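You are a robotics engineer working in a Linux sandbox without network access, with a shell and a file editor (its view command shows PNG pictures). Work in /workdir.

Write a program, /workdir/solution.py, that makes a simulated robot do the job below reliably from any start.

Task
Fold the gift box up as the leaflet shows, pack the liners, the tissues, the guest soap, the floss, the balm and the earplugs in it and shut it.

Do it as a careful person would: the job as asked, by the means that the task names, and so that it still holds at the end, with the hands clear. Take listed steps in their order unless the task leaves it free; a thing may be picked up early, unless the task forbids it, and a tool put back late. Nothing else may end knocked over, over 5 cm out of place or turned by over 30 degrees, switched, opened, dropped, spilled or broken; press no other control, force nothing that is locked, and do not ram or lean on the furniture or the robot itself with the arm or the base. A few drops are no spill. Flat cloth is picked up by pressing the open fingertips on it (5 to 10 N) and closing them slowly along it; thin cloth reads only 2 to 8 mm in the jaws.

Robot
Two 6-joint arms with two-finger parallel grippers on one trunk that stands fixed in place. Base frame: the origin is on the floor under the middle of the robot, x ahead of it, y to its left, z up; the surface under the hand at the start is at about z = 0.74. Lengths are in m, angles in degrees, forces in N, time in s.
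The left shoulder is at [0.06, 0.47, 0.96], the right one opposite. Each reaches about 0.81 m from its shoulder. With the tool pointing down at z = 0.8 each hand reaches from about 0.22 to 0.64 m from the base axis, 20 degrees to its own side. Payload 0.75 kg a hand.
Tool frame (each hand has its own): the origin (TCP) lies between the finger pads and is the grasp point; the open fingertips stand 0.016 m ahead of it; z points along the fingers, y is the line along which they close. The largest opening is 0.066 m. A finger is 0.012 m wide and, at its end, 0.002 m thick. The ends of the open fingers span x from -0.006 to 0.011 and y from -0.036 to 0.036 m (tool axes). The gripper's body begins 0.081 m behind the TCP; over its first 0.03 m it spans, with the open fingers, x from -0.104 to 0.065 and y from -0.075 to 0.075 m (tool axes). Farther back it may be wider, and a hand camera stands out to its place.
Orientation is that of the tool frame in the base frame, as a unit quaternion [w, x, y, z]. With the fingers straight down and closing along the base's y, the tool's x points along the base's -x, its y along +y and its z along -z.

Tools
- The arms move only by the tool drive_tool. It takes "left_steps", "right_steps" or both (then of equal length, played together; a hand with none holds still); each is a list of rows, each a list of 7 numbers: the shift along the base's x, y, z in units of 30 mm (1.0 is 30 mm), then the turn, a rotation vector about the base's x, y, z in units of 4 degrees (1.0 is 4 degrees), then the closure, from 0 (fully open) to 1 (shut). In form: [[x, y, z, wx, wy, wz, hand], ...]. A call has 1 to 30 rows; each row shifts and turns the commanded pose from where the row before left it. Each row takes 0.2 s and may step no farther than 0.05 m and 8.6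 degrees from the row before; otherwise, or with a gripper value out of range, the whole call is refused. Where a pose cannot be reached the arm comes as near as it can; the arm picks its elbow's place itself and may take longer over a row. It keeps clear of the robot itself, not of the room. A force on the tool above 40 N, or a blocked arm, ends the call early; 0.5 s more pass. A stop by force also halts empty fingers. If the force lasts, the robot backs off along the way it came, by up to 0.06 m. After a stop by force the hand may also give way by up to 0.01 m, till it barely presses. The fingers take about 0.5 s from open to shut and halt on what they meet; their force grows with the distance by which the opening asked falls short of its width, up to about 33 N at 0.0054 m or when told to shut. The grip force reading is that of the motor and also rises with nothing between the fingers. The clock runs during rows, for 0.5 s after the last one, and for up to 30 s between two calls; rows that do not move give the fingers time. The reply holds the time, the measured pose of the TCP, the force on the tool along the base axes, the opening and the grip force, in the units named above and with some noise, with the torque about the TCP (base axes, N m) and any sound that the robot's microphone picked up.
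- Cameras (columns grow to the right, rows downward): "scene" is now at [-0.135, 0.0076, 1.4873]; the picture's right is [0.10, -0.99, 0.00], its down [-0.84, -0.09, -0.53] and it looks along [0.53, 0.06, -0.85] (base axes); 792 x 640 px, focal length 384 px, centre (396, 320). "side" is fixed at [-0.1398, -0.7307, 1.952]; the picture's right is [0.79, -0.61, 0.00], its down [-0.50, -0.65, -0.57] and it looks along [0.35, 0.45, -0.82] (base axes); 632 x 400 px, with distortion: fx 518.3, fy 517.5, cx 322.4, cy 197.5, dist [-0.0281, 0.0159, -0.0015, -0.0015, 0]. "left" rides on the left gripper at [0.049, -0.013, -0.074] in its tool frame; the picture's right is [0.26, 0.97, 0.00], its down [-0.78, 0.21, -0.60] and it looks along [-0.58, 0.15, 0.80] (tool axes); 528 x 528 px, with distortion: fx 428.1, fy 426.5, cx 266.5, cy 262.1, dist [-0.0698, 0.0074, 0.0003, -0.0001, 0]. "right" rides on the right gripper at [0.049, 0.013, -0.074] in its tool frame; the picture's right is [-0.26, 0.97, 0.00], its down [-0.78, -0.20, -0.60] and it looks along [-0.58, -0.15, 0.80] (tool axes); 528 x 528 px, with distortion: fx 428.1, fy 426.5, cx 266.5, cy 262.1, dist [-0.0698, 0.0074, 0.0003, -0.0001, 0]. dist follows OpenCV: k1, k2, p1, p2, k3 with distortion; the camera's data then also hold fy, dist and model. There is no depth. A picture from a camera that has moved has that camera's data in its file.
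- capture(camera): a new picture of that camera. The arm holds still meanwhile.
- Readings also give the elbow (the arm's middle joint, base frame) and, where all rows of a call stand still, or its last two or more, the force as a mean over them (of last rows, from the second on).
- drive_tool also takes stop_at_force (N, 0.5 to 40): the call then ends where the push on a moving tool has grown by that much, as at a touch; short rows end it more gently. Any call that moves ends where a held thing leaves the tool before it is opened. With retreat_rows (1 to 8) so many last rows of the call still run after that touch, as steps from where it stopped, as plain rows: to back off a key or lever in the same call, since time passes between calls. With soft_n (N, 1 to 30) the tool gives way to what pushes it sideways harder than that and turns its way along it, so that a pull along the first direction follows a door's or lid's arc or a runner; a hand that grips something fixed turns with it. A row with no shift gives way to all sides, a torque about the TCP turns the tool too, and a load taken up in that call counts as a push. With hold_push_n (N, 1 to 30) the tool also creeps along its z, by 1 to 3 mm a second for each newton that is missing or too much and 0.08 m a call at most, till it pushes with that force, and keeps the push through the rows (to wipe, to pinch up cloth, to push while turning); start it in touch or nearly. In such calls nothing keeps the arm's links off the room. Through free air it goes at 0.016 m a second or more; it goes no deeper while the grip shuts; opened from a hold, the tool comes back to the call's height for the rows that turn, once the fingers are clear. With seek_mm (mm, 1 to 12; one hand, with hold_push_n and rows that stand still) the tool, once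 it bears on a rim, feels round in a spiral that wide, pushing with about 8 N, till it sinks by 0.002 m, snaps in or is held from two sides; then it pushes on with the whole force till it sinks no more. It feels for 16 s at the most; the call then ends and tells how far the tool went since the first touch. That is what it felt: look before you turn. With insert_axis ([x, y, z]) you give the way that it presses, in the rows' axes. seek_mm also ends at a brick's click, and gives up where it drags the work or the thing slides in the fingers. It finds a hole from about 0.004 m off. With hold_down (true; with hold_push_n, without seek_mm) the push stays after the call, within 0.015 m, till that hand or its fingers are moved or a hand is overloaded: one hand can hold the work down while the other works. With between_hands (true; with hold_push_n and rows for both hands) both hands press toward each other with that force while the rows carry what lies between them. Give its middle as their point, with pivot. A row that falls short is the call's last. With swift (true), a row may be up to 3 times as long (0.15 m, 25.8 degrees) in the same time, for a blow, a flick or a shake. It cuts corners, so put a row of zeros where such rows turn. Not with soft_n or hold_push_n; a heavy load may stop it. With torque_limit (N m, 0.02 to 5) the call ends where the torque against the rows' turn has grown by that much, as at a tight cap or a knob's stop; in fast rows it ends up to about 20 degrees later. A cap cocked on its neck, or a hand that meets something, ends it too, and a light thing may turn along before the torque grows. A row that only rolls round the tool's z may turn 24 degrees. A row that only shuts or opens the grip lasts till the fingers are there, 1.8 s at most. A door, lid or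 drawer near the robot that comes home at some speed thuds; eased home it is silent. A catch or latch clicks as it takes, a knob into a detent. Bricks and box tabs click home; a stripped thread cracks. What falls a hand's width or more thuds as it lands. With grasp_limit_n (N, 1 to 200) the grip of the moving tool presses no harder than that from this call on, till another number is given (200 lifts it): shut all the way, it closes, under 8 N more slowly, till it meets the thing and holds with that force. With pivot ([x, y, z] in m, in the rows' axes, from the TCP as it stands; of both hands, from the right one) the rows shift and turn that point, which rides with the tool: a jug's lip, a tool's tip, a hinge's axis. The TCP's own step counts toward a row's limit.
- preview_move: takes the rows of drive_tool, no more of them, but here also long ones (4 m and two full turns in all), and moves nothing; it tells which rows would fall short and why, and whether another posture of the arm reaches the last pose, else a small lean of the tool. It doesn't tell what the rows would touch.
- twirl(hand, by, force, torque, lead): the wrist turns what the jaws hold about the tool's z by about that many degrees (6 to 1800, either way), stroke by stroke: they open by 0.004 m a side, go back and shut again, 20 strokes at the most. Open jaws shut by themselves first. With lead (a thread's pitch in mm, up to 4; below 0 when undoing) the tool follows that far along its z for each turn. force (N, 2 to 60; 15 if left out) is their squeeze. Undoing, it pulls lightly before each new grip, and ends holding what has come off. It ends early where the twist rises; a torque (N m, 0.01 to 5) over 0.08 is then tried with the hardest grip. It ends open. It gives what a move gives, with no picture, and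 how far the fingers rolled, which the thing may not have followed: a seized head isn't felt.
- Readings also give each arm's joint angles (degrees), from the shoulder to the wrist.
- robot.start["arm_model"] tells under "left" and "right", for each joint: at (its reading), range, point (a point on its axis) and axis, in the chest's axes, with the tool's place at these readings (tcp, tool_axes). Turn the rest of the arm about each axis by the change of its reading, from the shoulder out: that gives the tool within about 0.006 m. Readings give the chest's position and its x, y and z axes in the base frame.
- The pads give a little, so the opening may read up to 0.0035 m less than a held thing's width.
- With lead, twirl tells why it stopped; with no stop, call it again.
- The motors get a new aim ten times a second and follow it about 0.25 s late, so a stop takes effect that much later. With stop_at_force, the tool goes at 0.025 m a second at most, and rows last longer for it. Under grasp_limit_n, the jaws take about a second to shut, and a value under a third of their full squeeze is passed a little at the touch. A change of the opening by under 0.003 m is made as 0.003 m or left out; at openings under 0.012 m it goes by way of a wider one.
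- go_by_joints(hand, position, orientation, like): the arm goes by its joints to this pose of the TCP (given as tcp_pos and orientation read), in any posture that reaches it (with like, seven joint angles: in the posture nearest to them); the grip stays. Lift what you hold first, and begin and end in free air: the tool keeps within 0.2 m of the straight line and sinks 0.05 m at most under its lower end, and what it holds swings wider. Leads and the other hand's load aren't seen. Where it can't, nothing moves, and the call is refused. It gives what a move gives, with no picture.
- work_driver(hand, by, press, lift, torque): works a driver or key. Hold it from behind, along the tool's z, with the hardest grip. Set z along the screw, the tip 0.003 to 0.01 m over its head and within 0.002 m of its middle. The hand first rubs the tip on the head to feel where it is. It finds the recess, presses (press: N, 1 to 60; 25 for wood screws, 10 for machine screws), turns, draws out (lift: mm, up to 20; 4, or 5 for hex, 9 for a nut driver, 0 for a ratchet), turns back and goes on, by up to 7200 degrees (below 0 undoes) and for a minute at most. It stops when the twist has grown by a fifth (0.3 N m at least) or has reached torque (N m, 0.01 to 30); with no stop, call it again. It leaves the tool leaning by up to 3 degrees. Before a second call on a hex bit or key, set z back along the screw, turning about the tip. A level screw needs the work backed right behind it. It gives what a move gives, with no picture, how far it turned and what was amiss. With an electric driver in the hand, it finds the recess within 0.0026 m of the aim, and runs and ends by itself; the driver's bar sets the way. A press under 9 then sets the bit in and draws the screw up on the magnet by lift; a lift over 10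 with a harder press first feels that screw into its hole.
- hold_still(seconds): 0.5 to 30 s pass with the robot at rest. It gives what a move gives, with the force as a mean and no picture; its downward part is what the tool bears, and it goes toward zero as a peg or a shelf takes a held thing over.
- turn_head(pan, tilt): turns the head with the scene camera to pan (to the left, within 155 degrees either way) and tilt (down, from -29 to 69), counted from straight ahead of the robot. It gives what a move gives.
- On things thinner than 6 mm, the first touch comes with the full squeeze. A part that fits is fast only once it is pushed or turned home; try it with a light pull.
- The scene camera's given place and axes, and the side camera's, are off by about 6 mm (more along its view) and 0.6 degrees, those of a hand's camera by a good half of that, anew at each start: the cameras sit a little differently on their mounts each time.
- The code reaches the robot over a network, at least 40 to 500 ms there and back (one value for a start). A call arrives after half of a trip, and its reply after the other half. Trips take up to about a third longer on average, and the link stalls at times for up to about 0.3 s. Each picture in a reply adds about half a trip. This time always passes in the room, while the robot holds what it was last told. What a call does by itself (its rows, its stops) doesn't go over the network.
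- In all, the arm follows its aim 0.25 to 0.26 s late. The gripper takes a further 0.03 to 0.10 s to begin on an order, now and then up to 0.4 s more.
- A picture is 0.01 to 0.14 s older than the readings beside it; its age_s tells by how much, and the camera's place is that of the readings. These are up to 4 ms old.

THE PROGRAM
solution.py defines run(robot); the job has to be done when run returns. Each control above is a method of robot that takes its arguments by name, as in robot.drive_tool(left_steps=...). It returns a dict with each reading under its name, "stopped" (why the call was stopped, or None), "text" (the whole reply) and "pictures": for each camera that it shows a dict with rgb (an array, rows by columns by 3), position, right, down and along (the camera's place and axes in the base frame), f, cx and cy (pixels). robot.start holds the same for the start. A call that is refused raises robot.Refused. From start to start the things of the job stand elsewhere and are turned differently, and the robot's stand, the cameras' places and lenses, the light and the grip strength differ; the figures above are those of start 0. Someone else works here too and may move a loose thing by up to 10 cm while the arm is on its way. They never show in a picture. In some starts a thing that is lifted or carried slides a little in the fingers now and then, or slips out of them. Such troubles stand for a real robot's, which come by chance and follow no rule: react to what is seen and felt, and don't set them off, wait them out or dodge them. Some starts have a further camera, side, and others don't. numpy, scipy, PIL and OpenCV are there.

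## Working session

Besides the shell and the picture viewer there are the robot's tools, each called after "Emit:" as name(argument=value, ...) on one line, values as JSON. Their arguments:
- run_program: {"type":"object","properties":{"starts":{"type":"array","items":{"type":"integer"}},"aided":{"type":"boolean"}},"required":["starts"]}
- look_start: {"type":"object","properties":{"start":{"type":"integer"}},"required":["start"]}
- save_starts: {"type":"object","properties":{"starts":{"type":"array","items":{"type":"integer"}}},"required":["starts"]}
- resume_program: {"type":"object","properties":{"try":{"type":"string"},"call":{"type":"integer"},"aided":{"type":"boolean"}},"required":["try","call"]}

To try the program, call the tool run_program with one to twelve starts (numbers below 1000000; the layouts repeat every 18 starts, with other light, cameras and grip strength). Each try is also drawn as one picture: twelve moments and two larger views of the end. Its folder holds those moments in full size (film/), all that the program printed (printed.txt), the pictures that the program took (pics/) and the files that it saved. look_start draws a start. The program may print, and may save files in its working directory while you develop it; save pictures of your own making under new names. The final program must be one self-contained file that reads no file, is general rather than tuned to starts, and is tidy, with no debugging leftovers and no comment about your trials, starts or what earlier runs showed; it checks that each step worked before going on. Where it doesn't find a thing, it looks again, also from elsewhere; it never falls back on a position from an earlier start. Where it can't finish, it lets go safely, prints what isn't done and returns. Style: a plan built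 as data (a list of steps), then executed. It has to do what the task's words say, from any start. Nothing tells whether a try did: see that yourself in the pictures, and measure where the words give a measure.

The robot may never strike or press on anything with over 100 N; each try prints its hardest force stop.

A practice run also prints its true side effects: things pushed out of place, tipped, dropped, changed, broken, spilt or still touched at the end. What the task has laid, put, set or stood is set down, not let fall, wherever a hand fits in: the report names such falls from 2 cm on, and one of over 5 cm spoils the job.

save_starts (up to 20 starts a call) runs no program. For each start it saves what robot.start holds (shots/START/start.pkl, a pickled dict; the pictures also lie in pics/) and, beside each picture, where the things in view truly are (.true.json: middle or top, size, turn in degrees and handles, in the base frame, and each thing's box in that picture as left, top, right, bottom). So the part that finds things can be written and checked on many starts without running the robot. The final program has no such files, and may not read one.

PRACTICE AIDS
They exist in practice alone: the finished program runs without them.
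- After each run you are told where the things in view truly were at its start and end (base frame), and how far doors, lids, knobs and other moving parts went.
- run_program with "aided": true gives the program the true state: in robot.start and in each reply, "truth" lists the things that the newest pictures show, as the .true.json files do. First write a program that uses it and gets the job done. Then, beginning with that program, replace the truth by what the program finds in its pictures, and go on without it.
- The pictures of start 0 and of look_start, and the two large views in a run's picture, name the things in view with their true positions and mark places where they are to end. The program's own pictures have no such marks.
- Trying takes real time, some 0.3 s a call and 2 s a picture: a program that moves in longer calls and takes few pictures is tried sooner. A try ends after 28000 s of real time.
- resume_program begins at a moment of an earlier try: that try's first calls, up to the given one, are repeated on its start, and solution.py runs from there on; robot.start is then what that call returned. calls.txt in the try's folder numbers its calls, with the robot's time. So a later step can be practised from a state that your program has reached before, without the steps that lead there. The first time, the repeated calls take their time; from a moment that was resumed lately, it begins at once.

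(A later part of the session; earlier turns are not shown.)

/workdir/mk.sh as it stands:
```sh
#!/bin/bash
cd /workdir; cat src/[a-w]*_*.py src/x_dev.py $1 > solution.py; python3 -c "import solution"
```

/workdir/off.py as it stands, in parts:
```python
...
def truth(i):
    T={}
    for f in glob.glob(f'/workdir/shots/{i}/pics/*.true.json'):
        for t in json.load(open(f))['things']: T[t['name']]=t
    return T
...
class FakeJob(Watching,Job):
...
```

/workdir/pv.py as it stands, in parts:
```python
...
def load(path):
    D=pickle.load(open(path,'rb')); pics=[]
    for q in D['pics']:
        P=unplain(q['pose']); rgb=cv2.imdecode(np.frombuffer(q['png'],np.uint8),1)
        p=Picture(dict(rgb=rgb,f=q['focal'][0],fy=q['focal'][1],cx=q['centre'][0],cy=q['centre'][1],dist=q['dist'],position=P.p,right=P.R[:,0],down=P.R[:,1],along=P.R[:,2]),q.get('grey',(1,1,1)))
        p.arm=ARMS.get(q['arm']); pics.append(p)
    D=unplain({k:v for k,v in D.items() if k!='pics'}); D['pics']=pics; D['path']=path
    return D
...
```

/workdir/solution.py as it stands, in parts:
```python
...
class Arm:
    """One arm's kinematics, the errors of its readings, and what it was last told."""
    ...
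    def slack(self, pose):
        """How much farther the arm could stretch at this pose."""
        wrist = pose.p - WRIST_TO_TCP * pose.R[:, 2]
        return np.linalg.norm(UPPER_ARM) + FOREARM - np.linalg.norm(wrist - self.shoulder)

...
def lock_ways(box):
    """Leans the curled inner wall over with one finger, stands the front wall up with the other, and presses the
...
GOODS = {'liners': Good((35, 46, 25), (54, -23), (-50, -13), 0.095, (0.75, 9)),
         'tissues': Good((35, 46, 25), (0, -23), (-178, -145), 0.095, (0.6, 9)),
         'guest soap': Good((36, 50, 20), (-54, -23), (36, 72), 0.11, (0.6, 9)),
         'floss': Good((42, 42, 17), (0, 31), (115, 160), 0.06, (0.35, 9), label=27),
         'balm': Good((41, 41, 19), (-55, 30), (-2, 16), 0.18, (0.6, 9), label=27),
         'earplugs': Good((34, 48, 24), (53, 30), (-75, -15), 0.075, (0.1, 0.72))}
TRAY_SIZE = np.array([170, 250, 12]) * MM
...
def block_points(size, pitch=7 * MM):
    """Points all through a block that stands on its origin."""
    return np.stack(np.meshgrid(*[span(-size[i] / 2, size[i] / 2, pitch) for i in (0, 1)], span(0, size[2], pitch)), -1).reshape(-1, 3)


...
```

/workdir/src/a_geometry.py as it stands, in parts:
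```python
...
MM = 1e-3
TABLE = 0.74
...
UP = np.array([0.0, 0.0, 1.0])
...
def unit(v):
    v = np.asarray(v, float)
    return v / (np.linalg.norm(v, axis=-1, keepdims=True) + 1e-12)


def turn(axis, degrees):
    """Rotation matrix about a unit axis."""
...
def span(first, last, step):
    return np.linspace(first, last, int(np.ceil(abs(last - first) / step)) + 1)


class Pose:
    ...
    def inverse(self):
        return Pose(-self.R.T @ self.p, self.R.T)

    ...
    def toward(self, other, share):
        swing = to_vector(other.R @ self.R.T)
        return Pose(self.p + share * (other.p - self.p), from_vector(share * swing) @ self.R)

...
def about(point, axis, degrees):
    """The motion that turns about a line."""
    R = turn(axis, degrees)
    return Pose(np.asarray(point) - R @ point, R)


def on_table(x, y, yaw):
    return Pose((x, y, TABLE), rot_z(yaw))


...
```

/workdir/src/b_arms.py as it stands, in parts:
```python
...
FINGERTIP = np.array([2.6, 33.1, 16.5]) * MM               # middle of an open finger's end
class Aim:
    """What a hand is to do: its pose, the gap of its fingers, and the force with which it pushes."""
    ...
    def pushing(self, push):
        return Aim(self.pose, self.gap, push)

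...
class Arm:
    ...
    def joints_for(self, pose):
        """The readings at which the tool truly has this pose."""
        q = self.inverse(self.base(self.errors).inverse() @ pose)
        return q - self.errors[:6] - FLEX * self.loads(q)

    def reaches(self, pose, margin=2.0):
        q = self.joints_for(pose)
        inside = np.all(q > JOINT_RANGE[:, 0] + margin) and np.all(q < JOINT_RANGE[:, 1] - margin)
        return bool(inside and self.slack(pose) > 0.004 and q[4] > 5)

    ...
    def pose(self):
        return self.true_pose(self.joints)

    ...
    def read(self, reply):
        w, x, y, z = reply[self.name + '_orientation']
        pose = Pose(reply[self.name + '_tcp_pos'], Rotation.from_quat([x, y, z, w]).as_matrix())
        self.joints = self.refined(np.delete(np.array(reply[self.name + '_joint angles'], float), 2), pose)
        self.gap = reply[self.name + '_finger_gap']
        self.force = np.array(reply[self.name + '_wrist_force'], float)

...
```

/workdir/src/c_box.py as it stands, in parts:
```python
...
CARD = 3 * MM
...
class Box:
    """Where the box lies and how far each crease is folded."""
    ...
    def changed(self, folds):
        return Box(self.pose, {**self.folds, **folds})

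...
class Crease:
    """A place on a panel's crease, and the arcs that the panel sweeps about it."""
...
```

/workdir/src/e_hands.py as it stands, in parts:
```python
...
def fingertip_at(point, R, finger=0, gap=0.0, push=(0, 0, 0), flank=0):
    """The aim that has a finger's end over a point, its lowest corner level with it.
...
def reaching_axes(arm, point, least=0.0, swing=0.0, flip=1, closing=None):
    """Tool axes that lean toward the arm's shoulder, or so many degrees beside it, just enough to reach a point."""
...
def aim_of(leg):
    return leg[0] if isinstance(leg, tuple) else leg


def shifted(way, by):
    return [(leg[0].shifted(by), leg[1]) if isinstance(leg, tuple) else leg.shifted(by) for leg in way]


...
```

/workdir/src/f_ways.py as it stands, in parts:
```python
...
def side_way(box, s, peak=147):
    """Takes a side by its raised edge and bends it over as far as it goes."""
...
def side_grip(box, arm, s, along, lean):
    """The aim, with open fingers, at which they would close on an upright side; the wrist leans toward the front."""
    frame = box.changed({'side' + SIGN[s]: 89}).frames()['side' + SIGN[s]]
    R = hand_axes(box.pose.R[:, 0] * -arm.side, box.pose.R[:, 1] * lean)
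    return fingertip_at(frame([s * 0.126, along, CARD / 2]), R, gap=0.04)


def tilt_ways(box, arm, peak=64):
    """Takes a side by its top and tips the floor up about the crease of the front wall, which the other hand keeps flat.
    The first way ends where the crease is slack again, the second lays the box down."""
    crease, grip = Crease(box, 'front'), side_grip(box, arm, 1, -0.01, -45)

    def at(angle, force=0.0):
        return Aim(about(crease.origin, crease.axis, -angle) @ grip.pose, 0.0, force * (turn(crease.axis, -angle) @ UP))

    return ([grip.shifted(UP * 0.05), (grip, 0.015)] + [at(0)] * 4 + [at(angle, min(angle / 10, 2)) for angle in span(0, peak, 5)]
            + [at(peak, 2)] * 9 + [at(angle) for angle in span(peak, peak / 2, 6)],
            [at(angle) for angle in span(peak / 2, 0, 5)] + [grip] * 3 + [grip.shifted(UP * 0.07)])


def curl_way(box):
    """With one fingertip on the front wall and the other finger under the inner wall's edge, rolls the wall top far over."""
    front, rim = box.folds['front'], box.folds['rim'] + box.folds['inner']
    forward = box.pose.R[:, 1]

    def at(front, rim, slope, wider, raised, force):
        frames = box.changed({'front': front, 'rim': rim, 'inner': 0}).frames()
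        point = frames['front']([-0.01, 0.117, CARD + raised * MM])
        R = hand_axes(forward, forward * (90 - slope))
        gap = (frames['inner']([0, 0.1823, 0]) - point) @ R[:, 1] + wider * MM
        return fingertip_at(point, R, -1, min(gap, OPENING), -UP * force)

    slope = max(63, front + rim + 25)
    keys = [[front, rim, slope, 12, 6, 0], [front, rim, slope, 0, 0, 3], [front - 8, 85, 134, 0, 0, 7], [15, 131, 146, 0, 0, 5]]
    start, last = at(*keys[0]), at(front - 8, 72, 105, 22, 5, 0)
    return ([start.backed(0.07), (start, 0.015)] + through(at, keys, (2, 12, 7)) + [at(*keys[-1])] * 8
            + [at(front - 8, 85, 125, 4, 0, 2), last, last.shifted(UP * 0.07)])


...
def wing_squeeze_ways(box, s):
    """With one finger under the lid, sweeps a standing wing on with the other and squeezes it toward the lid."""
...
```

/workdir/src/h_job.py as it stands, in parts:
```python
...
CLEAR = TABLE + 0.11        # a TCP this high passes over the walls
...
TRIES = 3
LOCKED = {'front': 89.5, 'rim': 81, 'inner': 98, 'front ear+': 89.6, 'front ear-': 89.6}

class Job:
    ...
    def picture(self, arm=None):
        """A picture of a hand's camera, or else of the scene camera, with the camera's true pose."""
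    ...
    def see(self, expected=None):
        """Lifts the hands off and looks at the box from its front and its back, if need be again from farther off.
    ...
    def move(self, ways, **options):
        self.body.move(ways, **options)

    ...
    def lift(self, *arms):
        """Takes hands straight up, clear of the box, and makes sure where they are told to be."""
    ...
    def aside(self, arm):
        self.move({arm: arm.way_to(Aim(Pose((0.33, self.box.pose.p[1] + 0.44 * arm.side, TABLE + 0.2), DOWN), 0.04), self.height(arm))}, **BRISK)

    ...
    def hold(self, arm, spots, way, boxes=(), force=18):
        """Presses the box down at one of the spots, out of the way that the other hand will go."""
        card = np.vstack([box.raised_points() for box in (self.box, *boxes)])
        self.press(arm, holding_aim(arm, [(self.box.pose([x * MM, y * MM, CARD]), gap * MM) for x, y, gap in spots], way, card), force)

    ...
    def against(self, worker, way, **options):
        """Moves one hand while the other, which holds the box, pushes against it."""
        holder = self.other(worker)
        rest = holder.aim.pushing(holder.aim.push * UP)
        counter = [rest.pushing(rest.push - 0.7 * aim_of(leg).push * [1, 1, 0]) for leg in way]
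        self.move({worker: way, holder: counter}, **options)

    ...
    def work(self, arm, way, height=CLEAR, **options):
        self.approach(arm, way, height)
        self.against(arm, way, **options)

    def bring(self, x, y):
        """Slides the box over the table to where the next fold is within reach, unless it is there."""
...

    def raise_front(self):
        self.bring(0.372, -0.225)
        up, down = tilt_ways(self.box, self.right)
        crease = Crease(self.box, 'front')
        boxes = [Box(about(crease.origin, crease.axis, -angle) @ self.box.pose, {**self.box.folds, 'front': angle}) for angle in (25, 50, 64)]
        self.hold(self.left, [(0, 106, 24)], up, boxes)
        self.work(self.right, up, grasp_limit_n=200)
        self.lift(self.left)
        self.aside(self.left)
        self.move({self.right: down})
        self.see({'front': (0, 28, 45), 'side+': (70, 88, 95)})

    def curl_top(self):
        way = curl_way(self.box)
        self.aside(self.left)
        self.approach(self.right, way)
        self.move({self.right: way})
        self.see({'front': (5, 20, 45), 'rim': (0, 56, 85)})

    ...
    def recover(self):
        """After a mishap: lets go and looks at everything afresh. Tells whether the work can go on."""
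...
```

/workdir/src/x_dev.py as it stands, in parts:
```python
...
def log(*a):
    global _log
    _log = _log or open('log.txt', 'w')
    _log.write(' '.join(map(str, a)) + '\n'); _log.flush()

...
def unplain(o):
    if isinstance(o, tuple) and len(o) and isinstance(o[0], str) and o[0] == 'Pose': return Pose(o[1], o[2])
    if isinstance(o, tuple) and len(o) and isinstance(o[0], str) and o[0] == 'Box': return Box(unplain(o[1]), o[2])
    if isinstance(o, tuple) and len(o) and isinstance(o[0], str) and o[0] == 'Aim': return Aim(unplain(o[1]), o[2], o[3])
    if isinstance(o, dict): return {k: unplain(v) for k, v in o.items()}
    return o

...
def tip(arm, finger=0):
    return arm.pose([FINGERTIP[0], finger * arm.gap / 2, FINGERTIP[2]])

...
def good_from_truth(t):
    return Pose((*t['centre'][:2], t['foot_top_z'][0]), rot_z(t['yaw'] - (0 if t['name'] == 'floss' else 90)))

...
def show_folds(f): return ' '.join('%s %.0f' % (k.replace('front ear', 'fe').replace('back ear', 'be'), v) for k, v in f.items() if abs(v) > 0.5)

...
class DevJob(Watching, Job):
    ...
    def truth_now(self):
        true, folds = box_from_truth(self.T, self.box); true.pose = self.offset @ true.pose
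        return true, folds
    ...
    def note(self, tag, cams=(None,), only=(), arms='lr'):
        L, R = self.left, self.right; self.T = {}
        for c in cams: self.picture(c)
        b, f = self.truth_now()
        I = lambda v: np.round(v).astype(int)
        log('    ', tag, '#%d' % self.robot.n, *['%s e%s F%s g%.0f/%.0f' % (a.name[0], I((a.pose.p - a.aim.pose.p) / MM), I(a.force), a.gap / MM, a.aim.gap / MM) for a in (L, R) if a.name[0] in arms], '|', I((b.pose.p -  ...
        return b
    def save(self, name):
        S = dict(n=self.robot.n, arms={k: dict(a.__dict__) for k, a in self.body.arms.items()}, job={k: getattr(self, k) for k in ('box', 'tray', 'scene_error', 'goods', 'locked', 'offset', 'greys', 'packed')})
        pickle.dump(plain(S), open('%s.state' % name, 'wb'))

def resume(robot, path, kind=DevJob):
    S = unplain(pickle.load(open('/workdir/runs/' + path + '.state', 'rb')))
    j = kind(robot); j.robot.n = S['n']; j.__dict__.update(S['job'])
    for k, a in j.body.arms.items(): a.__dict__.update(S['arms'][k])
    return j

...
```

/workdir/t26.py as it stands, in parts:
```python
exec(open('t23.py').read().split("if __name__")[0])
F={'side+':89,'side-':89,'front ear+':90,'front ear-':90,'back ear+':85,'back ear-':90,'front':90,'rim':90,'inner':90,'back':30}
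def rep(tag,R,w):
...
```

```bash
cd /workdir; cat off.py; tail -5 runs/100_start20/calls.txt; ls runs/100_start20 | head -20
```

```text
# offline harness: runs the plan on a robot that does just what it is told
import glob,json
exec(''.join(open(f).read() for f in sorted(glob.glob('/workdir/src/[a-x]*_*.py'))))
log=lambda *a: print(*a,flush=True)
def truth(i):
    T={}
    for f in glob.glob(f'/workdir/shots/{i}/pics/*.true.json'):
        for t in json.load(open(f))['things']: T[t['name']]=t
    return T
class FakeBody(Body):
    def __init__(s):
        s.arms={n:Arm(n) for n in('left','right')}; s.left,s.right=s.arms.values(); s.clicks=0; s.rows=0; s.calls=0
        for a in s.arms.values(): s.send_to(a,Pose((.33,.42*a.side,1.02),DOWN))
    def send_to(s,a,pose): a.joints=a.inverse(pose); a.told=pose; a.sure=True; s.start_afresh(a)
    def play(s,stages,options):
        rows={a:[] for a in stages[0]}; n=0
        for st in stages:
            q0={a:a.joints for a in st}; n+=s.add_rows(rows,st)
            for a in st:
                a.joints=a.joints_for(a.aim.pose); a.gap=max(a.aim.gap,.036)
                if np.abs(a.joints-q0[a]).max()>35: log('   JUMP',a.name,q0[a],a.joints)
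        s.rows+=n; s.calls+=(n+29)//30; s.clicks+=1
        return []
class FakeRobot: Refused=KeyError; n=0
class FakeJob(Watching,Job):
    def __init__(s,i):
        s.body=FakeBody(); s.left,s.right=s.body.left,s.body.right; s.robot=FakeRobot(); s.locked=False; s.T=T=truth(i)
        s.box=Box(on_table(*T['gift box']['centre'][:2],T['gift box']['yaw']+180)); t=T.get('goods tray') or dict(centre=[.464,.219],yaw=-113)
        s.tray=on_table(*t['centre'][:2],t['yaw']); s.goods={}; s.real={n:good_from_truth(T[n]) for n in GOODS}
    greys={}; packed=set(); taken_at=None
    def picture(s,arm=None): return None
    def follow_tray(s,p): pass
    def make_out(s,p,e): return Fit(s.box.changed({k:v[1] for k,v in e.items()}),1,1)
    def set_down(s,aim): Job.set_down(s,aim); s.real[s.wanted]=s.box.pose@Pose(GOODS[s.wanted].place)
    def find_goods(s,wanted):
        arm=s.left; aim=viewing_aim(arm,s.tray.p,-25,0.36,15); s.move({arm:arm.way_to(aim,CLEAR)+[aim]})
        s.goods=dict(s.real); s.packed={n for n,p in s.goods.items() if lies_inside(s.box,p)}
    def moved_since(s,n): s.wanted=n; return Pose()
    def save(s,n): pass
    def recover(s): return True
if __name__=='__main__':
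    for i in map(int,sys.argv[1].split(',')):
        j=FakeJob(i); log('######## layout',i)
        for k,step in list(enumerate(make_plan()))[1:]:
            r=j.body.rows; t=time.time(); j.check=k>=int(sys.argv[2]) if len(sys.argv)>2 else True
            ok=carry_out(j,step)
            if j.check: log('==',k,step.words,'ok' if ok else 'FAILED',j.body.rows-r,'rows %.1fs'%(time.time()-t))
        log('rows',j.body.rows,'calls',j.body.calls,'time',j.body.rows*.2+j.body.calls*.9)
305 621.2 s drive_tool
306 622.2 s drive_tool
307 622.4 s capture
308 622.6 s capture
309 622.9 s capture
a.state
calls.txt
film
film.png
log.txt
pics
printed.txt
see_309.pkl
solution.py
```

```bash
cd /workdir; cp -r src /tmp/src_bak2; python3 - <<'E'
import re
p='src/f_ways.py'; s=open(p).read()
old=s[s.index('def tilt_ways'):s.index('def curl_way')]
new='''def tilt_ways(crease, grip, peak):
    """From a grip on a side, tips the floor up about the crease of a panel that the other hand keeps flat.
    The first way ends where the crease is slack again, the second lays the box down."""
    def at(angle, force=0.0):
        return Aim(about(crease.origin, crease.axis, -angle) @ grip.pose, 0.0, force * (turn(crease.axis, -angle) @ UP))

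    return ([grip.shifted(UP * 0.05), (grip, 0.015)] + [at(0)] * 4 + [at(angle, min(angle / 10, 2)) for angle in span(0, peak, 5)]
            + [at(peak, 2)] * 9 + [at(angle) for angle in span(peak, peak / 2, 6)],
            [at(angle) for angle in span(peak / 2, 0, 5)] + [grip] * 3 + [grip.shifted(UP * 0.07)])


'''
s=s.replace(old,new); open(p,'w').write(s)
p='src/h_job.py'; s=open(p).read()
old=s[s.index('    def raise_front'):s.index('    def curl_top')]
new='''    def tip_against(self, name, spots, grip, peak):
        """Bends a flat panel up by holding it down and tipping the rest of the box."""
        crease = Crease(self.box, name)
        up, down = tilt_ways(crease, grip, peak)
        boxes = [Box(about(crease.origin, crease.axis, -angle) @ self.box.pose, {**self.box.folds, name: angle}) for angle in span(0, peak, 22)]
        self.hold(self.left, spots, up, boxes)
        self.work(self.right, up, grasp_limit_n=200)
        self.lift(self.left)
        self.aside(self.left)
        self.move({self.right: down})
        self.see({name: (0, 0.45 * peak, 45), 'side+': (70, 86, 95)})

    def raise_side(self):
        self.bring(0.415, -0.23)
        self.tip_against('side-', [(-130, 45, 30), (-130, 100, 20)], side_grip(self.box, self.right, 1, -0.02, -20), 44)

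    def raise_front(self):
        self.bring(0.372, -0.225)
        self.tip_against('front', [(0, 106, 24)], side_grip(self.box, self.right, 1, -0.01, -45), 64)

'''
s=s.replace(old,new); open(p,'w').write(s)
E
cat > t48.py <<'E'
exec(open('off.py').read().split("if __name__")[0])
j=FakeJob(2); j.box=Box(on_table(.415,-.23,0),{'side+':84}); j.check=True
import builtins
old=j.press
def press(arm,aim,force,height=CLEAR):
    print('press',j.box.pose.inverse()(aim.pose(FINGERTIP*[1,0,1]))/MM,aim.gap,aim.pose.R.round(2).tolist(),arm.joints_for(aim.pose)); old(arm,aim,force,height)
j.press=press
r=j.body.rows; j.raise_side(); print(j.body.rows-r)
E
python3 t48.py
```

```text
press [-130.    45.     5.6] 0.03 [[-0.06, 1.0, 0.04], [0.84, 0.07, -0.54], [-0.54, 0.0, -0.84]] [ 68.1  66.1  43.2  15.1  40.  -26.9]
   UNREACHABLE right [14, 15, 16, 17, 18, 19, 20, 21, 22, 23, 24, 25, 26] of 30 in raise_side/tip_against/work/against
   JUMP right [ 28.3   5.  128.5  19.6   3.4  92. ] [  30.8    1.5  133.2 -133.2    3.3 -115.1]
   JUMP right [  30.8    1.5  133.2 -133.2    3.3 -115.1] [ 28.    5.5 127.9  21.7   4.2  89.9]
144
```

```bash
cd /workdir; python3 - <<'E'
p='src/f_ways.py'; s=open(p).read()
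old=s[s.index('def tilt_ways'):s.index('    return ([grip.shifted(UP * 0.05), (grip, 0.015)] + [at(0)] * 4')]
new='''def tilt_ways(box, name, grip, peak):
    """From a grip on the far side, tips the floor up about the crease of a panel that the other hand keeps flat.
    The first way ends where the crease is slack again, the second lays the box down."""
    crease, own = Crease(box, name), Crease(box, 'side+')
    give = 0.6 * crease.axis @ own.axis     # where both creases run alike, the far one spares the wrist some of the turn

    def at(angle, force=0.0):
        pose = about(crease.origin, crease.axis, -angle) @ about(own.origin, own.axis, give * angle) @ grip.pose
        return Aim(pose, 0.0, force * (turn(crease.axis, -angle) @ UP))

'''
s=s.replace(old,new); open(p,'w').write(s)
p='src/h_job.py'; s=open(p).read()
s=s.replace("tilt_ways(crease, grip, peak)","tilt_ways(self.box, name, grip, peak)").replace("side_grip(self.box, self.right, 1, -0.02, -20), 44","side_grip(self.box, self.right, 1, -0.02, -10), 44")
open(p,'w').write(s)
E
python3 t48.py
cat > exp.py <<'E'
def run(robot):
    j = resume(robot, '100_start20/a'); L, R = j.left, j.right
    def drag(goal, gap, force, least, side=3):
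        ways = {}
        for arm, along in ((L, 0.15), (R, -0.17)):
            spot = np.array([0, along, CARD]); start, end = j.box.pose(spot), goal(spot)
            Q = reaching_axes(arm, max(start, end, key=lambda point: np.linalg.norm(point - arm.shoulder)), least)
            j.press(arm, fingertip_at(start, Q, gap=gap), 8)
            ways[arm] = [fingertip_at(j.box.pose.toward(goal, share)(spot) - UP * MM, Q, gap=gap, push=side * unit(end - start) - force * UP) for share in (0.05, 0.1, 0.4, 0.7, 1.0, 1.0)]
        j.move(ways, step=0.01)
        j.T = {}; j.picture(); j.picture(L); b, f = j.truth_now()
        log('drag', gap, force, least, 'to', goal.p[:2] / MM, 'left', (b.pose([0, .15, 0]) - goal([0, .15, 0]))[:2] / MM, 'right', (b.pose([0, -.17, 0]) - goal([0, -.17, 0]))[:2] / MM, L.force, R.force, 'z', (tip(L)[2] - TABLE) / MM, (tip(R)[2] - TABLE) / MM)
        j.box = Box(b.pose, j.box.folds)
        j.move({a: [a.aim.pushing((0, 0, 0)), a.aim.pushing((0, 0, 0)).shifted(UP * .02)] for a in (L, R)})
    for gap, force, least in ((0.0, 16, 0), (.02, 16, 6), (.02, 10, 22)):
        for x, g, f, l in ((0.36, gap, force, least), (0.415, .02, 8, 6)):
            try: drag(on_table(x, -.225, 0), g, f, l)
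            except Trouble as e: log('stop'); j.recover()
    j.see(); j.raise_side(); j.save('a')
    s = -1; way = side_way(j.box, s)
    j.hold(L, [(-s * 40, 102, 60), (-s * 55, 158, 60)], way)
    k = max(i for i, a in enumerate(way) if np.linalg.norm(aim_of(a).push) > 12) + 1
    j.work(R, way[:k]); j.note('peak', only=['side-', 'front ear-', 'back ear-'])
    j.against(R, way[k:]); j.note('set', only=['side-', 'front ear-', 'back ear-'])
    j.box = j.box.changed({'side-': 82}); way = side_way(j.box, s)
    k = max(i for i, a in enumerate(way) if np.linalg.norm(aim_of(a).push) > 12) + 1
    j.work(R, way[:k]); j.note('peak', only=['side-', 'front ear-', 'back ear-'])
    j.robot.hold_still(seconds=10); j.note('peak', only=['side-', 'front ear-', 'back ear-'])
    j.against(R, way[k:]); j.note('set', only=['side-', 'front ear-', 'back ear-'])
    j.see({'side-': (0, 86, 100), 'front ear-': (-25, -10, 5), 'back ear-': (-25, -10, 5)}); j.save('b')
E
./mk.sh exp.py
```

```text
press [-130.    45.     5.6] 0.03 [[-0.06, 1.0, 0.04], [0.84, 0.07, -0.54], [-0.54, 0.0, -0.84]] [ 68.1  66.1  43.2  15.1  40.  -26.9]
144
```

Emit:
resume_program(try="100_start20", call=309, aided=true)

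```text
start 20: the program ran to its end; ended at 816 s after 80 calls; force stops 0; side effects: none; picture: runs/101_start20/film.png
truly, at the start (base frame, m): gift box middle [0.41, -0.216, 0.741], turned 147.0 degrees; liners middle [0.449, 0.206, 0.757], turned -83.0 degrees; gift box inside top [0.409, -0.218, 0.743], turned 147.0 degrees; tissues middle [0.38, 0.119, 0.757], turned -79.0 degrees; guest soap middle [0.372, 0.197, 0.754], turned -87.0 degrees; floss middle [0.467, 0.051, 0.752], turned -178.0 degrees; balm middle [0.458, 0.128, 0.753], turned -163.0 degrees; earplugs middle [0.389, 0.042, 0.756], turned -81.0 degrees; gift box right side middle [0.304, -0.147, 0.741], turned to 0.0 degrees (shut 90.0, open 0.0); goods tray middle [0.419, 0.124, 0.746], turned -173.0 degrees; gift box right front ear middle [0.36, -0.061, 0.741], turned to -0.0 degrees (shut 90.0, open 0.0); gift box front wall middle [0.465, -0.131, 0.741], turned to -0.0 degrees (shut 90.0, open 0.0); gift box right back ear middle [0.249, -0.232, 0.741], turned to 0.0 degrees (shut 90.0, open 0.0); gift box wall top middle [0.481, -0.107, 0.741], turned to -0.0 degrees (shut 90.0, open 0.0); gift box inner wall middle [0.496, -0.084, 0.741], turned to -0.0 degrees (shut 90.0, open 0.0); gift box back wall middle [0.355, -0.302, 0.741], turned to -0.0 degrees (shut 90.0, open 0.0)
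truly, at the end (base frame, m): gift box middle [0.416, -0.23, 0.742], turned -178.0 degrees; liners middle [0.449, 0.206, 0.757], turned -83.0 degrees; gift box inside top [0.416, -0.232, 0.743], turned -178.0 degrees; tissues middle [0.38, 0.119, 0.757], turned -79.0 degrees; guest soap middle [0.372, 0.197, 0.754], turned -87.0 degrees; floss middle [0.467, 0.051, 0.752], turned -178.0 degrees; balm middle [0.458, 0.128, 0.753], turned -163.0 degrees; earplugs middle [0.389, 0.042, 0.756], turned -81.0 degrees; gift box right front ear middle [0.3, -0.134, 0.767], turned to -21.9 degrees (shut 90.0, open 0.0); gift box left back ear middle [0.528, -0.327, 0.766], turned to -9.0 degrees (shut 90.0, open 0.0); gift box inner wall middle [0.41, -0.072, 0.742], turned to 0.1 degrees (shut 90.0, open 0.0); gift box wall top middle [0.411, -0.1, 0.742], turned to 0.5 degrees (shut 90.0, open 0.0); gift box lid middle [0.423, -0.428, 0.741], turned to 0.0 degrees (shut 90.0, open 0.0); gift box left lid wing middle [0.539, -0.427, 0.742], turned to 0.6 degrees (shut 90.0, open 0.0); gift box back wall middle [0.419, -0.332, 0.741], turned to 0.0 degrees (shut 90.0, open 0.0); gift box front wall middle [0.412, -0.129, 0.742], turned to -0.0 degrees (shut 90.0, open 0.0)
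truly, parts that move: gift box right side turns from 90 (shut) to 0 (open) degrees: 0 at the start, -0.1 to 151.9 on the way, 90.6 at the end; gift box right front ear turns from 90 (shut) to 0 (open) degrees: -0 at the start, -43.5 to 1.1 on the way, -21.9 at the end; gift box front wall turns from 90 (shut) to 0 (open) degrees: -0 at the start, -0.1 to 1.2 on the way, -0 at the end; gift box right back ear turns from 90 (shut) to 0 (open) degrees: 0 at the start, -44 to 0.1 on the way, -22.2 at the end; gift box wall top turns from 90 (shut) to 0 (open) degrees: -0 at the start, -0.1 to 0.5 on the way, 0.5 at the end; gift box inner wall turns from 90 (shut) to 0 (open) degrees: -0 at the start, -0 to 0.2 on the way, 0.1 at the end; gift box back wall turns from 90 (shut) to 0 (open) degrees: -0 at the start, -0.2 to 9.7 on the way, 0 at the end; gift box left back ear turns from 90 (shut) to 0 (open) degrees: -9.1 at the start, -9.1 to -9 on the way, -9 at the end
```

```bash
cd /workdir; ./l1
```

```text
101_start20
drag 0.0 16 0 to [ 360. -225.] left [7.3 1. ] right [5.9 1. ] [ 14. -13.8 6.9] [10.8 1.8 5.1] z 5.639924831191134 4.678378086364288
drag 0.02 8 6 to [ 415. -225.] left [-4.1 -0.4] right [-2.3 -0.4] [-14.9 15.4 11.4] [-12.2 0.1 14.7] z 5.5094596825434605 4.895146355613056
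drag 0.02 16 6 to [ 360. -225.] left [8.8 2.7] right [9.4 2.7] [ 13.1 -15.3 5.8] [11.5 1. 7.4] z 5.6564989294661805 5.19680184718474
drag 0.02 8 6 to [ 415. -225.] left [-4.3 -0. ] right [-1.5 -0. ] [-14.8 16.5 12.6] [-12. -1.6 12. ] z 5.323488868242854 5.104254581412171
stop
 see #345 t691 q0.95 3s 391,-228,1 
drag 0.02 8 6 to [ 415. -225.] left [-4.3 -1.1] right [ 1.4 -1. ] [-16.4 16.1 12.3] [-12.1 -3.1 16.6] z 5.213387553318016 4.8877096489443606
 see #356 t714 q0.96 414,-226,1 
 see #368 t752 q0.93 415,-228,1 side+ 83 side- 18
 peak #373 l e[ 0 -3 2] F[ 7 0 20] g60/60 r e[ 2 -1 -1] F[-13 -3 16] g20/20 | [ 2 -2] 1 side- 149 be- -29 fe- -29 
 set #375 l e[ 0 -3 2] F[ 5 -5 22] g60/60 r e[ 1 0 -1] F[-1 0 -6] g55/55 | [ 2 -2] 1 side- 86 be- -12 fe- -12 
 peak #379 l e[ 0 -4 2] F[-2 12 20] g60/60 r e[4 0 0] F[-10 -2 13] g20/20 | [ 2 -3] 1 side- 149 be- -32 fe- -32 
 peak #381 l e[ 0 -4 2] F[-2 12 20] g60/60 r e[4 0 0] F[-10 -2 13] g20/20 | [ 2 -3] 1 side- 152 be- -44 fe- -44 
 set #383 l e[ 0 -4 2] F[ 5 -5 21] g60/60 r e[ 1 -1 0] F[-1 0 -6] g55/55 | [ 3 -3] 1 side- 91 be- -22 fe- -22 
 see #389 t815 q0.98 415,-227,2 side- 91 fe- -22 be- -22
```

```bash
cd /workdir; sed -n '/^def pry_way/,/^def side_way/p' runs/096_start31/solution.py; sed -n '/def pry_side/,/def fold_side/p' runs/096_start31/solution.py; for f in runs/0[6-9]*/log.txt; do grep -A4 -h '^== 1 ' $f | grep -o 'side+ [0-9]*' | head -1 | tr '\n' ' '; done
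cat > t49.py <<'E'
exec(open('off.py').read().split("if __name__")[0])
L=Arm('left')
box=Box(on_table(.33,-.13,0),{'front':14,'rim':59})
a,b,c=lock_ways(box)
for leg in a+b+c:
    m=aim_of(leg); f=lambda k: box.pose.inverse()(m.pose([FINGERTIP[0],k*m.gap/2,FINGERTIP[2]]))[1:]/MM
    print(f(-1),f(1),round(m.gap/MM),m.push,[round((L.slack(m.pose.shifted([dx,dy,0])))/MM) for dx,dy in((0,0),(0,-.02),(0,-.04),(-.015,-.04))])
E
python3 t49.py
```

```text
def pry_ways(box, s, peak=48):
    """The ways to press a finger's pad against a flat side's edge, and to flick the side up by it."""
    crease, push = Crease(box, 'side' + SIGN[s]), 11 + s

    def at(angle, beyond=0.0, radial=0.0, down=0.0):
        force = -radial * crease.radial(angle) + min(angle / 10, 2.5) * crease.tangent(angle) - down * UP
        R = hand_axes(box.pose.R[:, 0], crease.out * (8 + 2 * s - 0.2 * angle))
        return fingertip_at(crease.outside(angle, SIDE_WIDTH + beyond), R, s, 0.064, force)

    start, last = at(0, 9 * MM), at(20, 10 * MM)
    touch = [start.shifted(UP * 0.03), (start.shifted(UP * 0.01), 0.02), (at(0, 9 * MM, down=4), 0.004), (at(0, 0, 3, 4), 0.003), at(0, 0, push, 4)]
    flick = ([at(0, 0, push, 4)] * 2 + [at(angle, 0, push) for angle in span(0, peak, 6)]
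             + [at(peak, 0, push), at(peak - 8, 0, push), at(peak - 16, 0, 5), at(peak - 22, 0, 1), last, last.shifted(UP * 0.04)])
    return touch, flick


def side_way(box, s, peak=147):
    def pry_side(self, s):
        self.bring(0.372 - 0.043 * s, -0.23)
        touch, flick = pry_ways(self.box, s)
        self.hold(self.left, [(-s * 10, 62, 60), (-s * 40, 102, 60)], touch + flick)
        self.work(self.right, touch)
        across = self.box.pose.R[:, 0]
        for way in (flick[:2], flick):
            miss = across * (across @ (self.right.pose.p - flick[0].pose.p))
            self.against(self.right, [aim.shifted(miss) for aim in way])
        self.see({'side' + SIGN[s]: (0, 8, 40)})

    def fold_side(self, s):
side+ 1 side+ 18 side+ 14 side+ 20 side+ 12 side+ 20 side+ 20 side+ 21 [151.8  86.4] [193.8  36.5] 65 [0. 0. 0.] [245, 230, 215, 224]
[151.8  56.4] [193.8   6.5] 65 [0. 0. 0.] [242, 227, 212, 221]
[129.4  63.5] [170.7  14.6] 64 [-0.  -0.2 -0.2] [226, 211, 195, 204]
[118.3  68.7] [158.6  20.8] 63 [-0.  -0.3 -0.3] [218, 202, 186, 195]
[106.7  71.7] [146.1  24.9] 61 [-0.  -0.5 -0.5] [209, 193, 177, 185]
[95.1 72.5] [133.5  26.9] 60 [-0.  -0.7 -0.7] [199, 184, 167, 176]
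[83.9 71.3] [121.3  27. ] 58 [-0.  -0.8 -0.8] [190, 174, 158, 166]
[73.6 68.2] [109.9  25.1] 56 [-0. -1. -1.] [181, 165, 148, 156]
[69.3 70.6] [103.9  29.5] 54 [-0.  -2.  -0.5] [177, 161, 144, 152]
[64.7 72.7] [97.9 33.4] 51 [-0. -3. -0.] [173, 157, 140, 148]
[59.8 75.2] [93.9 34.7] 53 [-0.  -2.8 -0. ] [170, 153, 136, 144]
[54.6 77.1] [89.8 35.2] 55 [-0.  -2.5 -0. ] [166, 149, 132, 140]
[49.2 78.4] [85.8 34.9] 57 [-0.  -2.2 -0. ] [162, 145, 128, 136]
[43.6 79.1] [81.9 33.7] 60 [-0. -2. -0.] [158, 141, 124, 132]
[39.4 73.5] [81.8 34.3] 58 [-0.  -1.5 -1. ] [142, 125, 108, 115]
[36.  67.5] [81.9 34.7] 56 [-0. -1. -2.] [123, 106, 89, 96]
[33.4 61.2] [81.9 35. ] 55 [-0.  -0.5 -3. ] [103, 85, 67, 74]
[31.8 55. ] [82.  35.5] 54 [-0. -0. -4.] [84, 66, 48, 54]
[31.5 51.1] [82.5 35.8] 53 [-0.  -0.  -6.7] [74, 56, 38, 43]
[31.7 47.1] [82.9 33. ] 53 [-0.  -0.  -9.3] [71, 53, 35, 40]
[32.2 43.1] [83.4 30.4] 53 [ -0.  -0. -12.] [68, 50, 32, 37]
[44.2 32.3] [69.7 27.2] 26 [  0.   0. -15.] [62, 43, 25, 30]
[45.  29.6] [70.6 24.9] 26 [  0.   0. -15.] [60, 41, 23, 28]
[45.9 26.9] [71.6 22.9] 26 [  0.   0. -15.] [57, 39, 20, 25]
[47.  24.5] [72.8 20.9] 26 [  0.    0.  -14.4] [55, 37, 18, 23]
[48.2 22.2] [74.  19.2] 26 [  0.    0.  -12.9] [53, 35, 16, 21]
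[49.5 20. ] [75.4 17.5] 26 [  0.    0.  -11.4] [52, 33, 14, 19]
[51. 18.] [76.9 15.8] 26 [  0.   0. -10.] [51, 33, 14, 19]
[52.5 16.3] [78.5 14.4] 26 [ 0.   0.  -8.5] [51, 32, 13, 18]
[54.1 14.8] [80.1 13.2] 26 [ 0.  0. -7.] [50, 31, 13, 17]
[50.5  5.9] [76.5  5.9] 26 [-0. -0. -6.] [37, 18, -1, 4]
[50.5  5.9] [76.5  5.9] 26 [-0. -0. -6.] [37, 18, -1, 4]
[50.5  5.9] [76.5  5.9] 26 [-0. -0. -6.] [37, 18, -1, 4]
```

```bash
cd /workdir; cat > t50.py <<'E'
exec(open('off.py').read().split("if __name__")[0])
for i in range(18):
    T=truth(i); t=T.get('goods tray') or dict(centre=[.464,.219],yaw=-113)
    tray=on_table(*t['centre'][:2],t['yaw']); P=tray(block_points(TRAY_SIZE,.002)); 
    G=np.vstack([good_from_truth(T[n])(block_points(GOODS[n].size,.002)) for n in GOODS])
    f=lambda P,a,b:int(P[(P[:,0]>a)&(P[:,0]<b),1].min(initial=.5)/MM)
    print(i,'corner',P[P[:,1].argmin(),:2]/MM,'tray',f(P,.22,.44),f(P,.29,.51),'goods',f(G,.22,.44), t.get('size'))
E
python3 t50.py
```

```text
0 corner [518.6  44.9] tray 61 46 goods 95 [0.17, 0.25, 0.012]
1 corner [350.7  51.5] tray 51 51 goods 87 [0.17, 0.25, 0.012]
2 corner [349.9 -10.4] tray -10 -10 goods 15 [0.17, 0.25, 0.012]
3 corner [521.7  -7.9] tray 10 -5 goods 44 [0.17, 0.25, 0.012]
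4 corner [425.   96.1] tray 96 96 goods 125 [0.17, 0.25, 0.012]
5 corner [498.7 176.1] tray 190 176 goods 219 [0.17, 0.25, 0.012]
6 corner [527.6  89.1] tray 106 92 goods 131 [0.17, 0.25, 0.012]
7 corner [545.4   4.4] tray 15 8 goods 44 [0.17, 0.25, 0.012]
8 corner [329.6 118.6] tray 118 118 goods 148 [0.17, 0.25, 0.012]
9 corner [420.8 -34.7] tray -34 -34 goods -3 [0.17, 0.25, 0.012]
10 corner [264.    3.7] tray 3 4 goods 33 [0.17, 0.25, 0.012]
11 corner [353.2  35.1] tray 35 35 goods 61 [0.17, 0.25, 0.012]
12 corner [545.9  91.9] tray 137 107 goods 168 None
13 corner [522.4  21.4] tray 30 22 goods 61 [0.17, 0.25, 0.012]
14 corner [355.8   8.8] tray 8 8 goods 41 [0.17, 0.25, 0.012]
15 corner [409.9 104.6] tray 104 104 goods 130 [0.17, 0.25, 0.012]
16 corner [245.   83.7] tray 83 85 goods 109 [0.17, 0.25, 0.012]
17 corner [338.8 -32.2] tray -32 -32 goods 3 [0.17, 0.25, 0.012]
```

```bash
cd /workdir; cat > t51.py <<'E'
exec(open('off.py').read().split("if __name__")[0])
S=unplain(pickle.load(open('runs/096_start31/s13.state','rb')))
R=Arm('right'); R.__dict__.update(S['arms']['right'])
for n,s in ((266,1),(288,1),(298,-1)):
    box=unplain(pickle.load(open('runs/096_start31/see_%d.pkl'%n,'rb'))['fit'])
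    if s<0: box=box.changed({'wing-':68})
    a,b=wing_squeeze_ways(box,s)
    print(n,show_folds(box.folds))
    for leg in (a+b)[::4]:
        m=aim_of(leg); print('  ',R.joints_for(m.pose),R.reaches(m.pose),round(R.slack(m.pose)/MM),m.pose.p/MM,round(m.gap/MM))
E
python3 t51.py; sed -n 251,300p runs/096_start31/calls.txt | tr '\n' ';'; ls runs/096_start31/film
```

```text
266 front 90 rim 81 inner 98 back 33 lid -1 side+ 90 fe+ 90 be+ 88 wing+ 73 side- 89 fe- 90 be- 88
   [-13.   36.7  95.3  61.6  77.  139. ] True 155 [ 508.4 -396.9  857.7] 50
   [ -7.6  35.  104.9  67.2  70.  133.5] True 190 [ 479.9 -350.4  835.7] 44
   [ -7.5  31.9 110.4  68.2  69.  131.2] True 212 [ 459.  -347.   839.5] 31
   [ -7.7  30.2 114.2  68.8  68.2 129.1] True 227 [ 443.4 -346.6  839. ] 23
   [ -7.9  30.4 114.1  68.8  68.2 128.8] True 227 [ 443.3 -347.6  837.5] 17
   [ -7.9  30.4 114.1  68.8  68.2 128.8] True 227 [ 443.3 -347.6  837.5] 17
   [ -7.3  36.2 101.7  66.7  70.7 135.4] True 178 [ 492.3 -349.9  837.3] 46
288 front 90 rim 81 inner 98 back 32 lid -1 side+ 90 fe+ 90 be+ 88 wing+ 71 side- 90 fe- 90 be- 88
   [-12.5  41.3  88.1  61.1  80.6 140.2] True 131 [ 525.6 -395.4  853.2] 50
   [ -7.5  38.7  99.1  66.   73.3 134.5] True 168 [ 494.1 -349.6  832.3] 44
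   [ -7.5  35.5 104.8  66.8  72.2 132.1] True 190 [ 473.  -347.2  836.2] 31
   [ -7.8  33.8 108.7  67.2  71.5 129.9] True 205 [ 457.4 -347.5  835.7] 23
   [ -8.   34.  108.7  67.2  71.5 129.6] True 205 [ 457.4 -348.4  834.1] 17
   [ -8.   34.  108.7  67.2  71.5 129.6] True 205 [ 457.4 -348.4  834.1] 17
   [ -7.2  40.   95.7  65.6  74.  136.5] True 156 [ 506.4 -348.6  833.9] 46
298 front 90 rim 81 inner 98 back 30 side+ 90 fe+ 90 be+ 88 wing+ 92 side- 90 fe- 90 be- 88 wing- 68
   [-27.   14.5 148.7  58.8  70.1 -74. ] True 385 [ 258.  -393.5  849.3] 50
   [-13.3  20.8 145.   72.3  65.7 -74.7] True 367 [ 291.7 -347.4  829.2] 44
   [-11.8  21.2 140.9  72.1  66.5 -70.8] True 347 [ 312.7 -345.1  833.2] 31
   [-11.2  22.5 137.7  71.7  67.  -68.7] True 332 [ 328.3 -345.4  832.6] 23
   [-11.4  22.9 137.6  71.7  67.  -69.1] True 331 [ 328.3 -346.3  831. ] 17
   [-11.4  22.9 137.6  71.7  67.  -69.1] True 331 [ 328.3 -346.3  831. ] 17
   [-13.7  19.6 147.5  72.5  65.3 -76.2] True 379 [ 279.3 -346.5  830.8] 46
251 712.8 s capture;252 718.4 s drive_tool;253 725.1 s drive_tool;254 728.5 s drive_tool;255 732.0 s drive_tool;256 738.8 s drive_tool;257 745.7 s drive_tool;258 748.2 s drive_tool;259 752.1 s drive_tool;260 758.0 s drive_tool;261 760.3 s drive_tool;262 767.0 s drive_tool;263 770.3 s drive_tool;264 770.5 s capture;265 770.8 s capture;266 771.1 s capture;267 779.1 s drive_tool;268 781.4 s drive_tool;269 788.1 s drive_tool;270 792.4 s drive_tool;271 798.2 s drive_tool;272 800.5 s drive_tool;273 807.3 s drive_tool;274 810.6 s drive_tool;275 810.8 s capture;276 811.1 s capture;277 811.4 s capture;278 815.6 s drive_tool;279 822.4 s drive_tool;280 826.5 s drive_tool;281 827.6 s drive_tool;282 829.9 s drive_tool;283 831.6 s drive_tool;284 838.3 s drive_tool;285 840.4 s drive_tool;286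 840.5 s capture;287 840.9 s capture;288 841.2 s capture;289 846.5 s drive_tool;290 853.2 s drive_tool;291 857.1 s drive_tool;292 863.0 s drive_tool;293 865.3 s drive_tool;294 872.1 s drive_tool;295 875.1 s drive_tool;296 875.3 s capture;297 875.7 s capture;298 876.0 s capture;299 883.8 s drive_tool;300 886.1 s drive_tool;00_0s.png
01_71s.png
02_141s.png
03_246s.png
04_432s.png
05_568s.png
06_712s.png
07_923s.png
08_1061s.png
09_1123s.png
10_1178s.png
11_1230s.png
```

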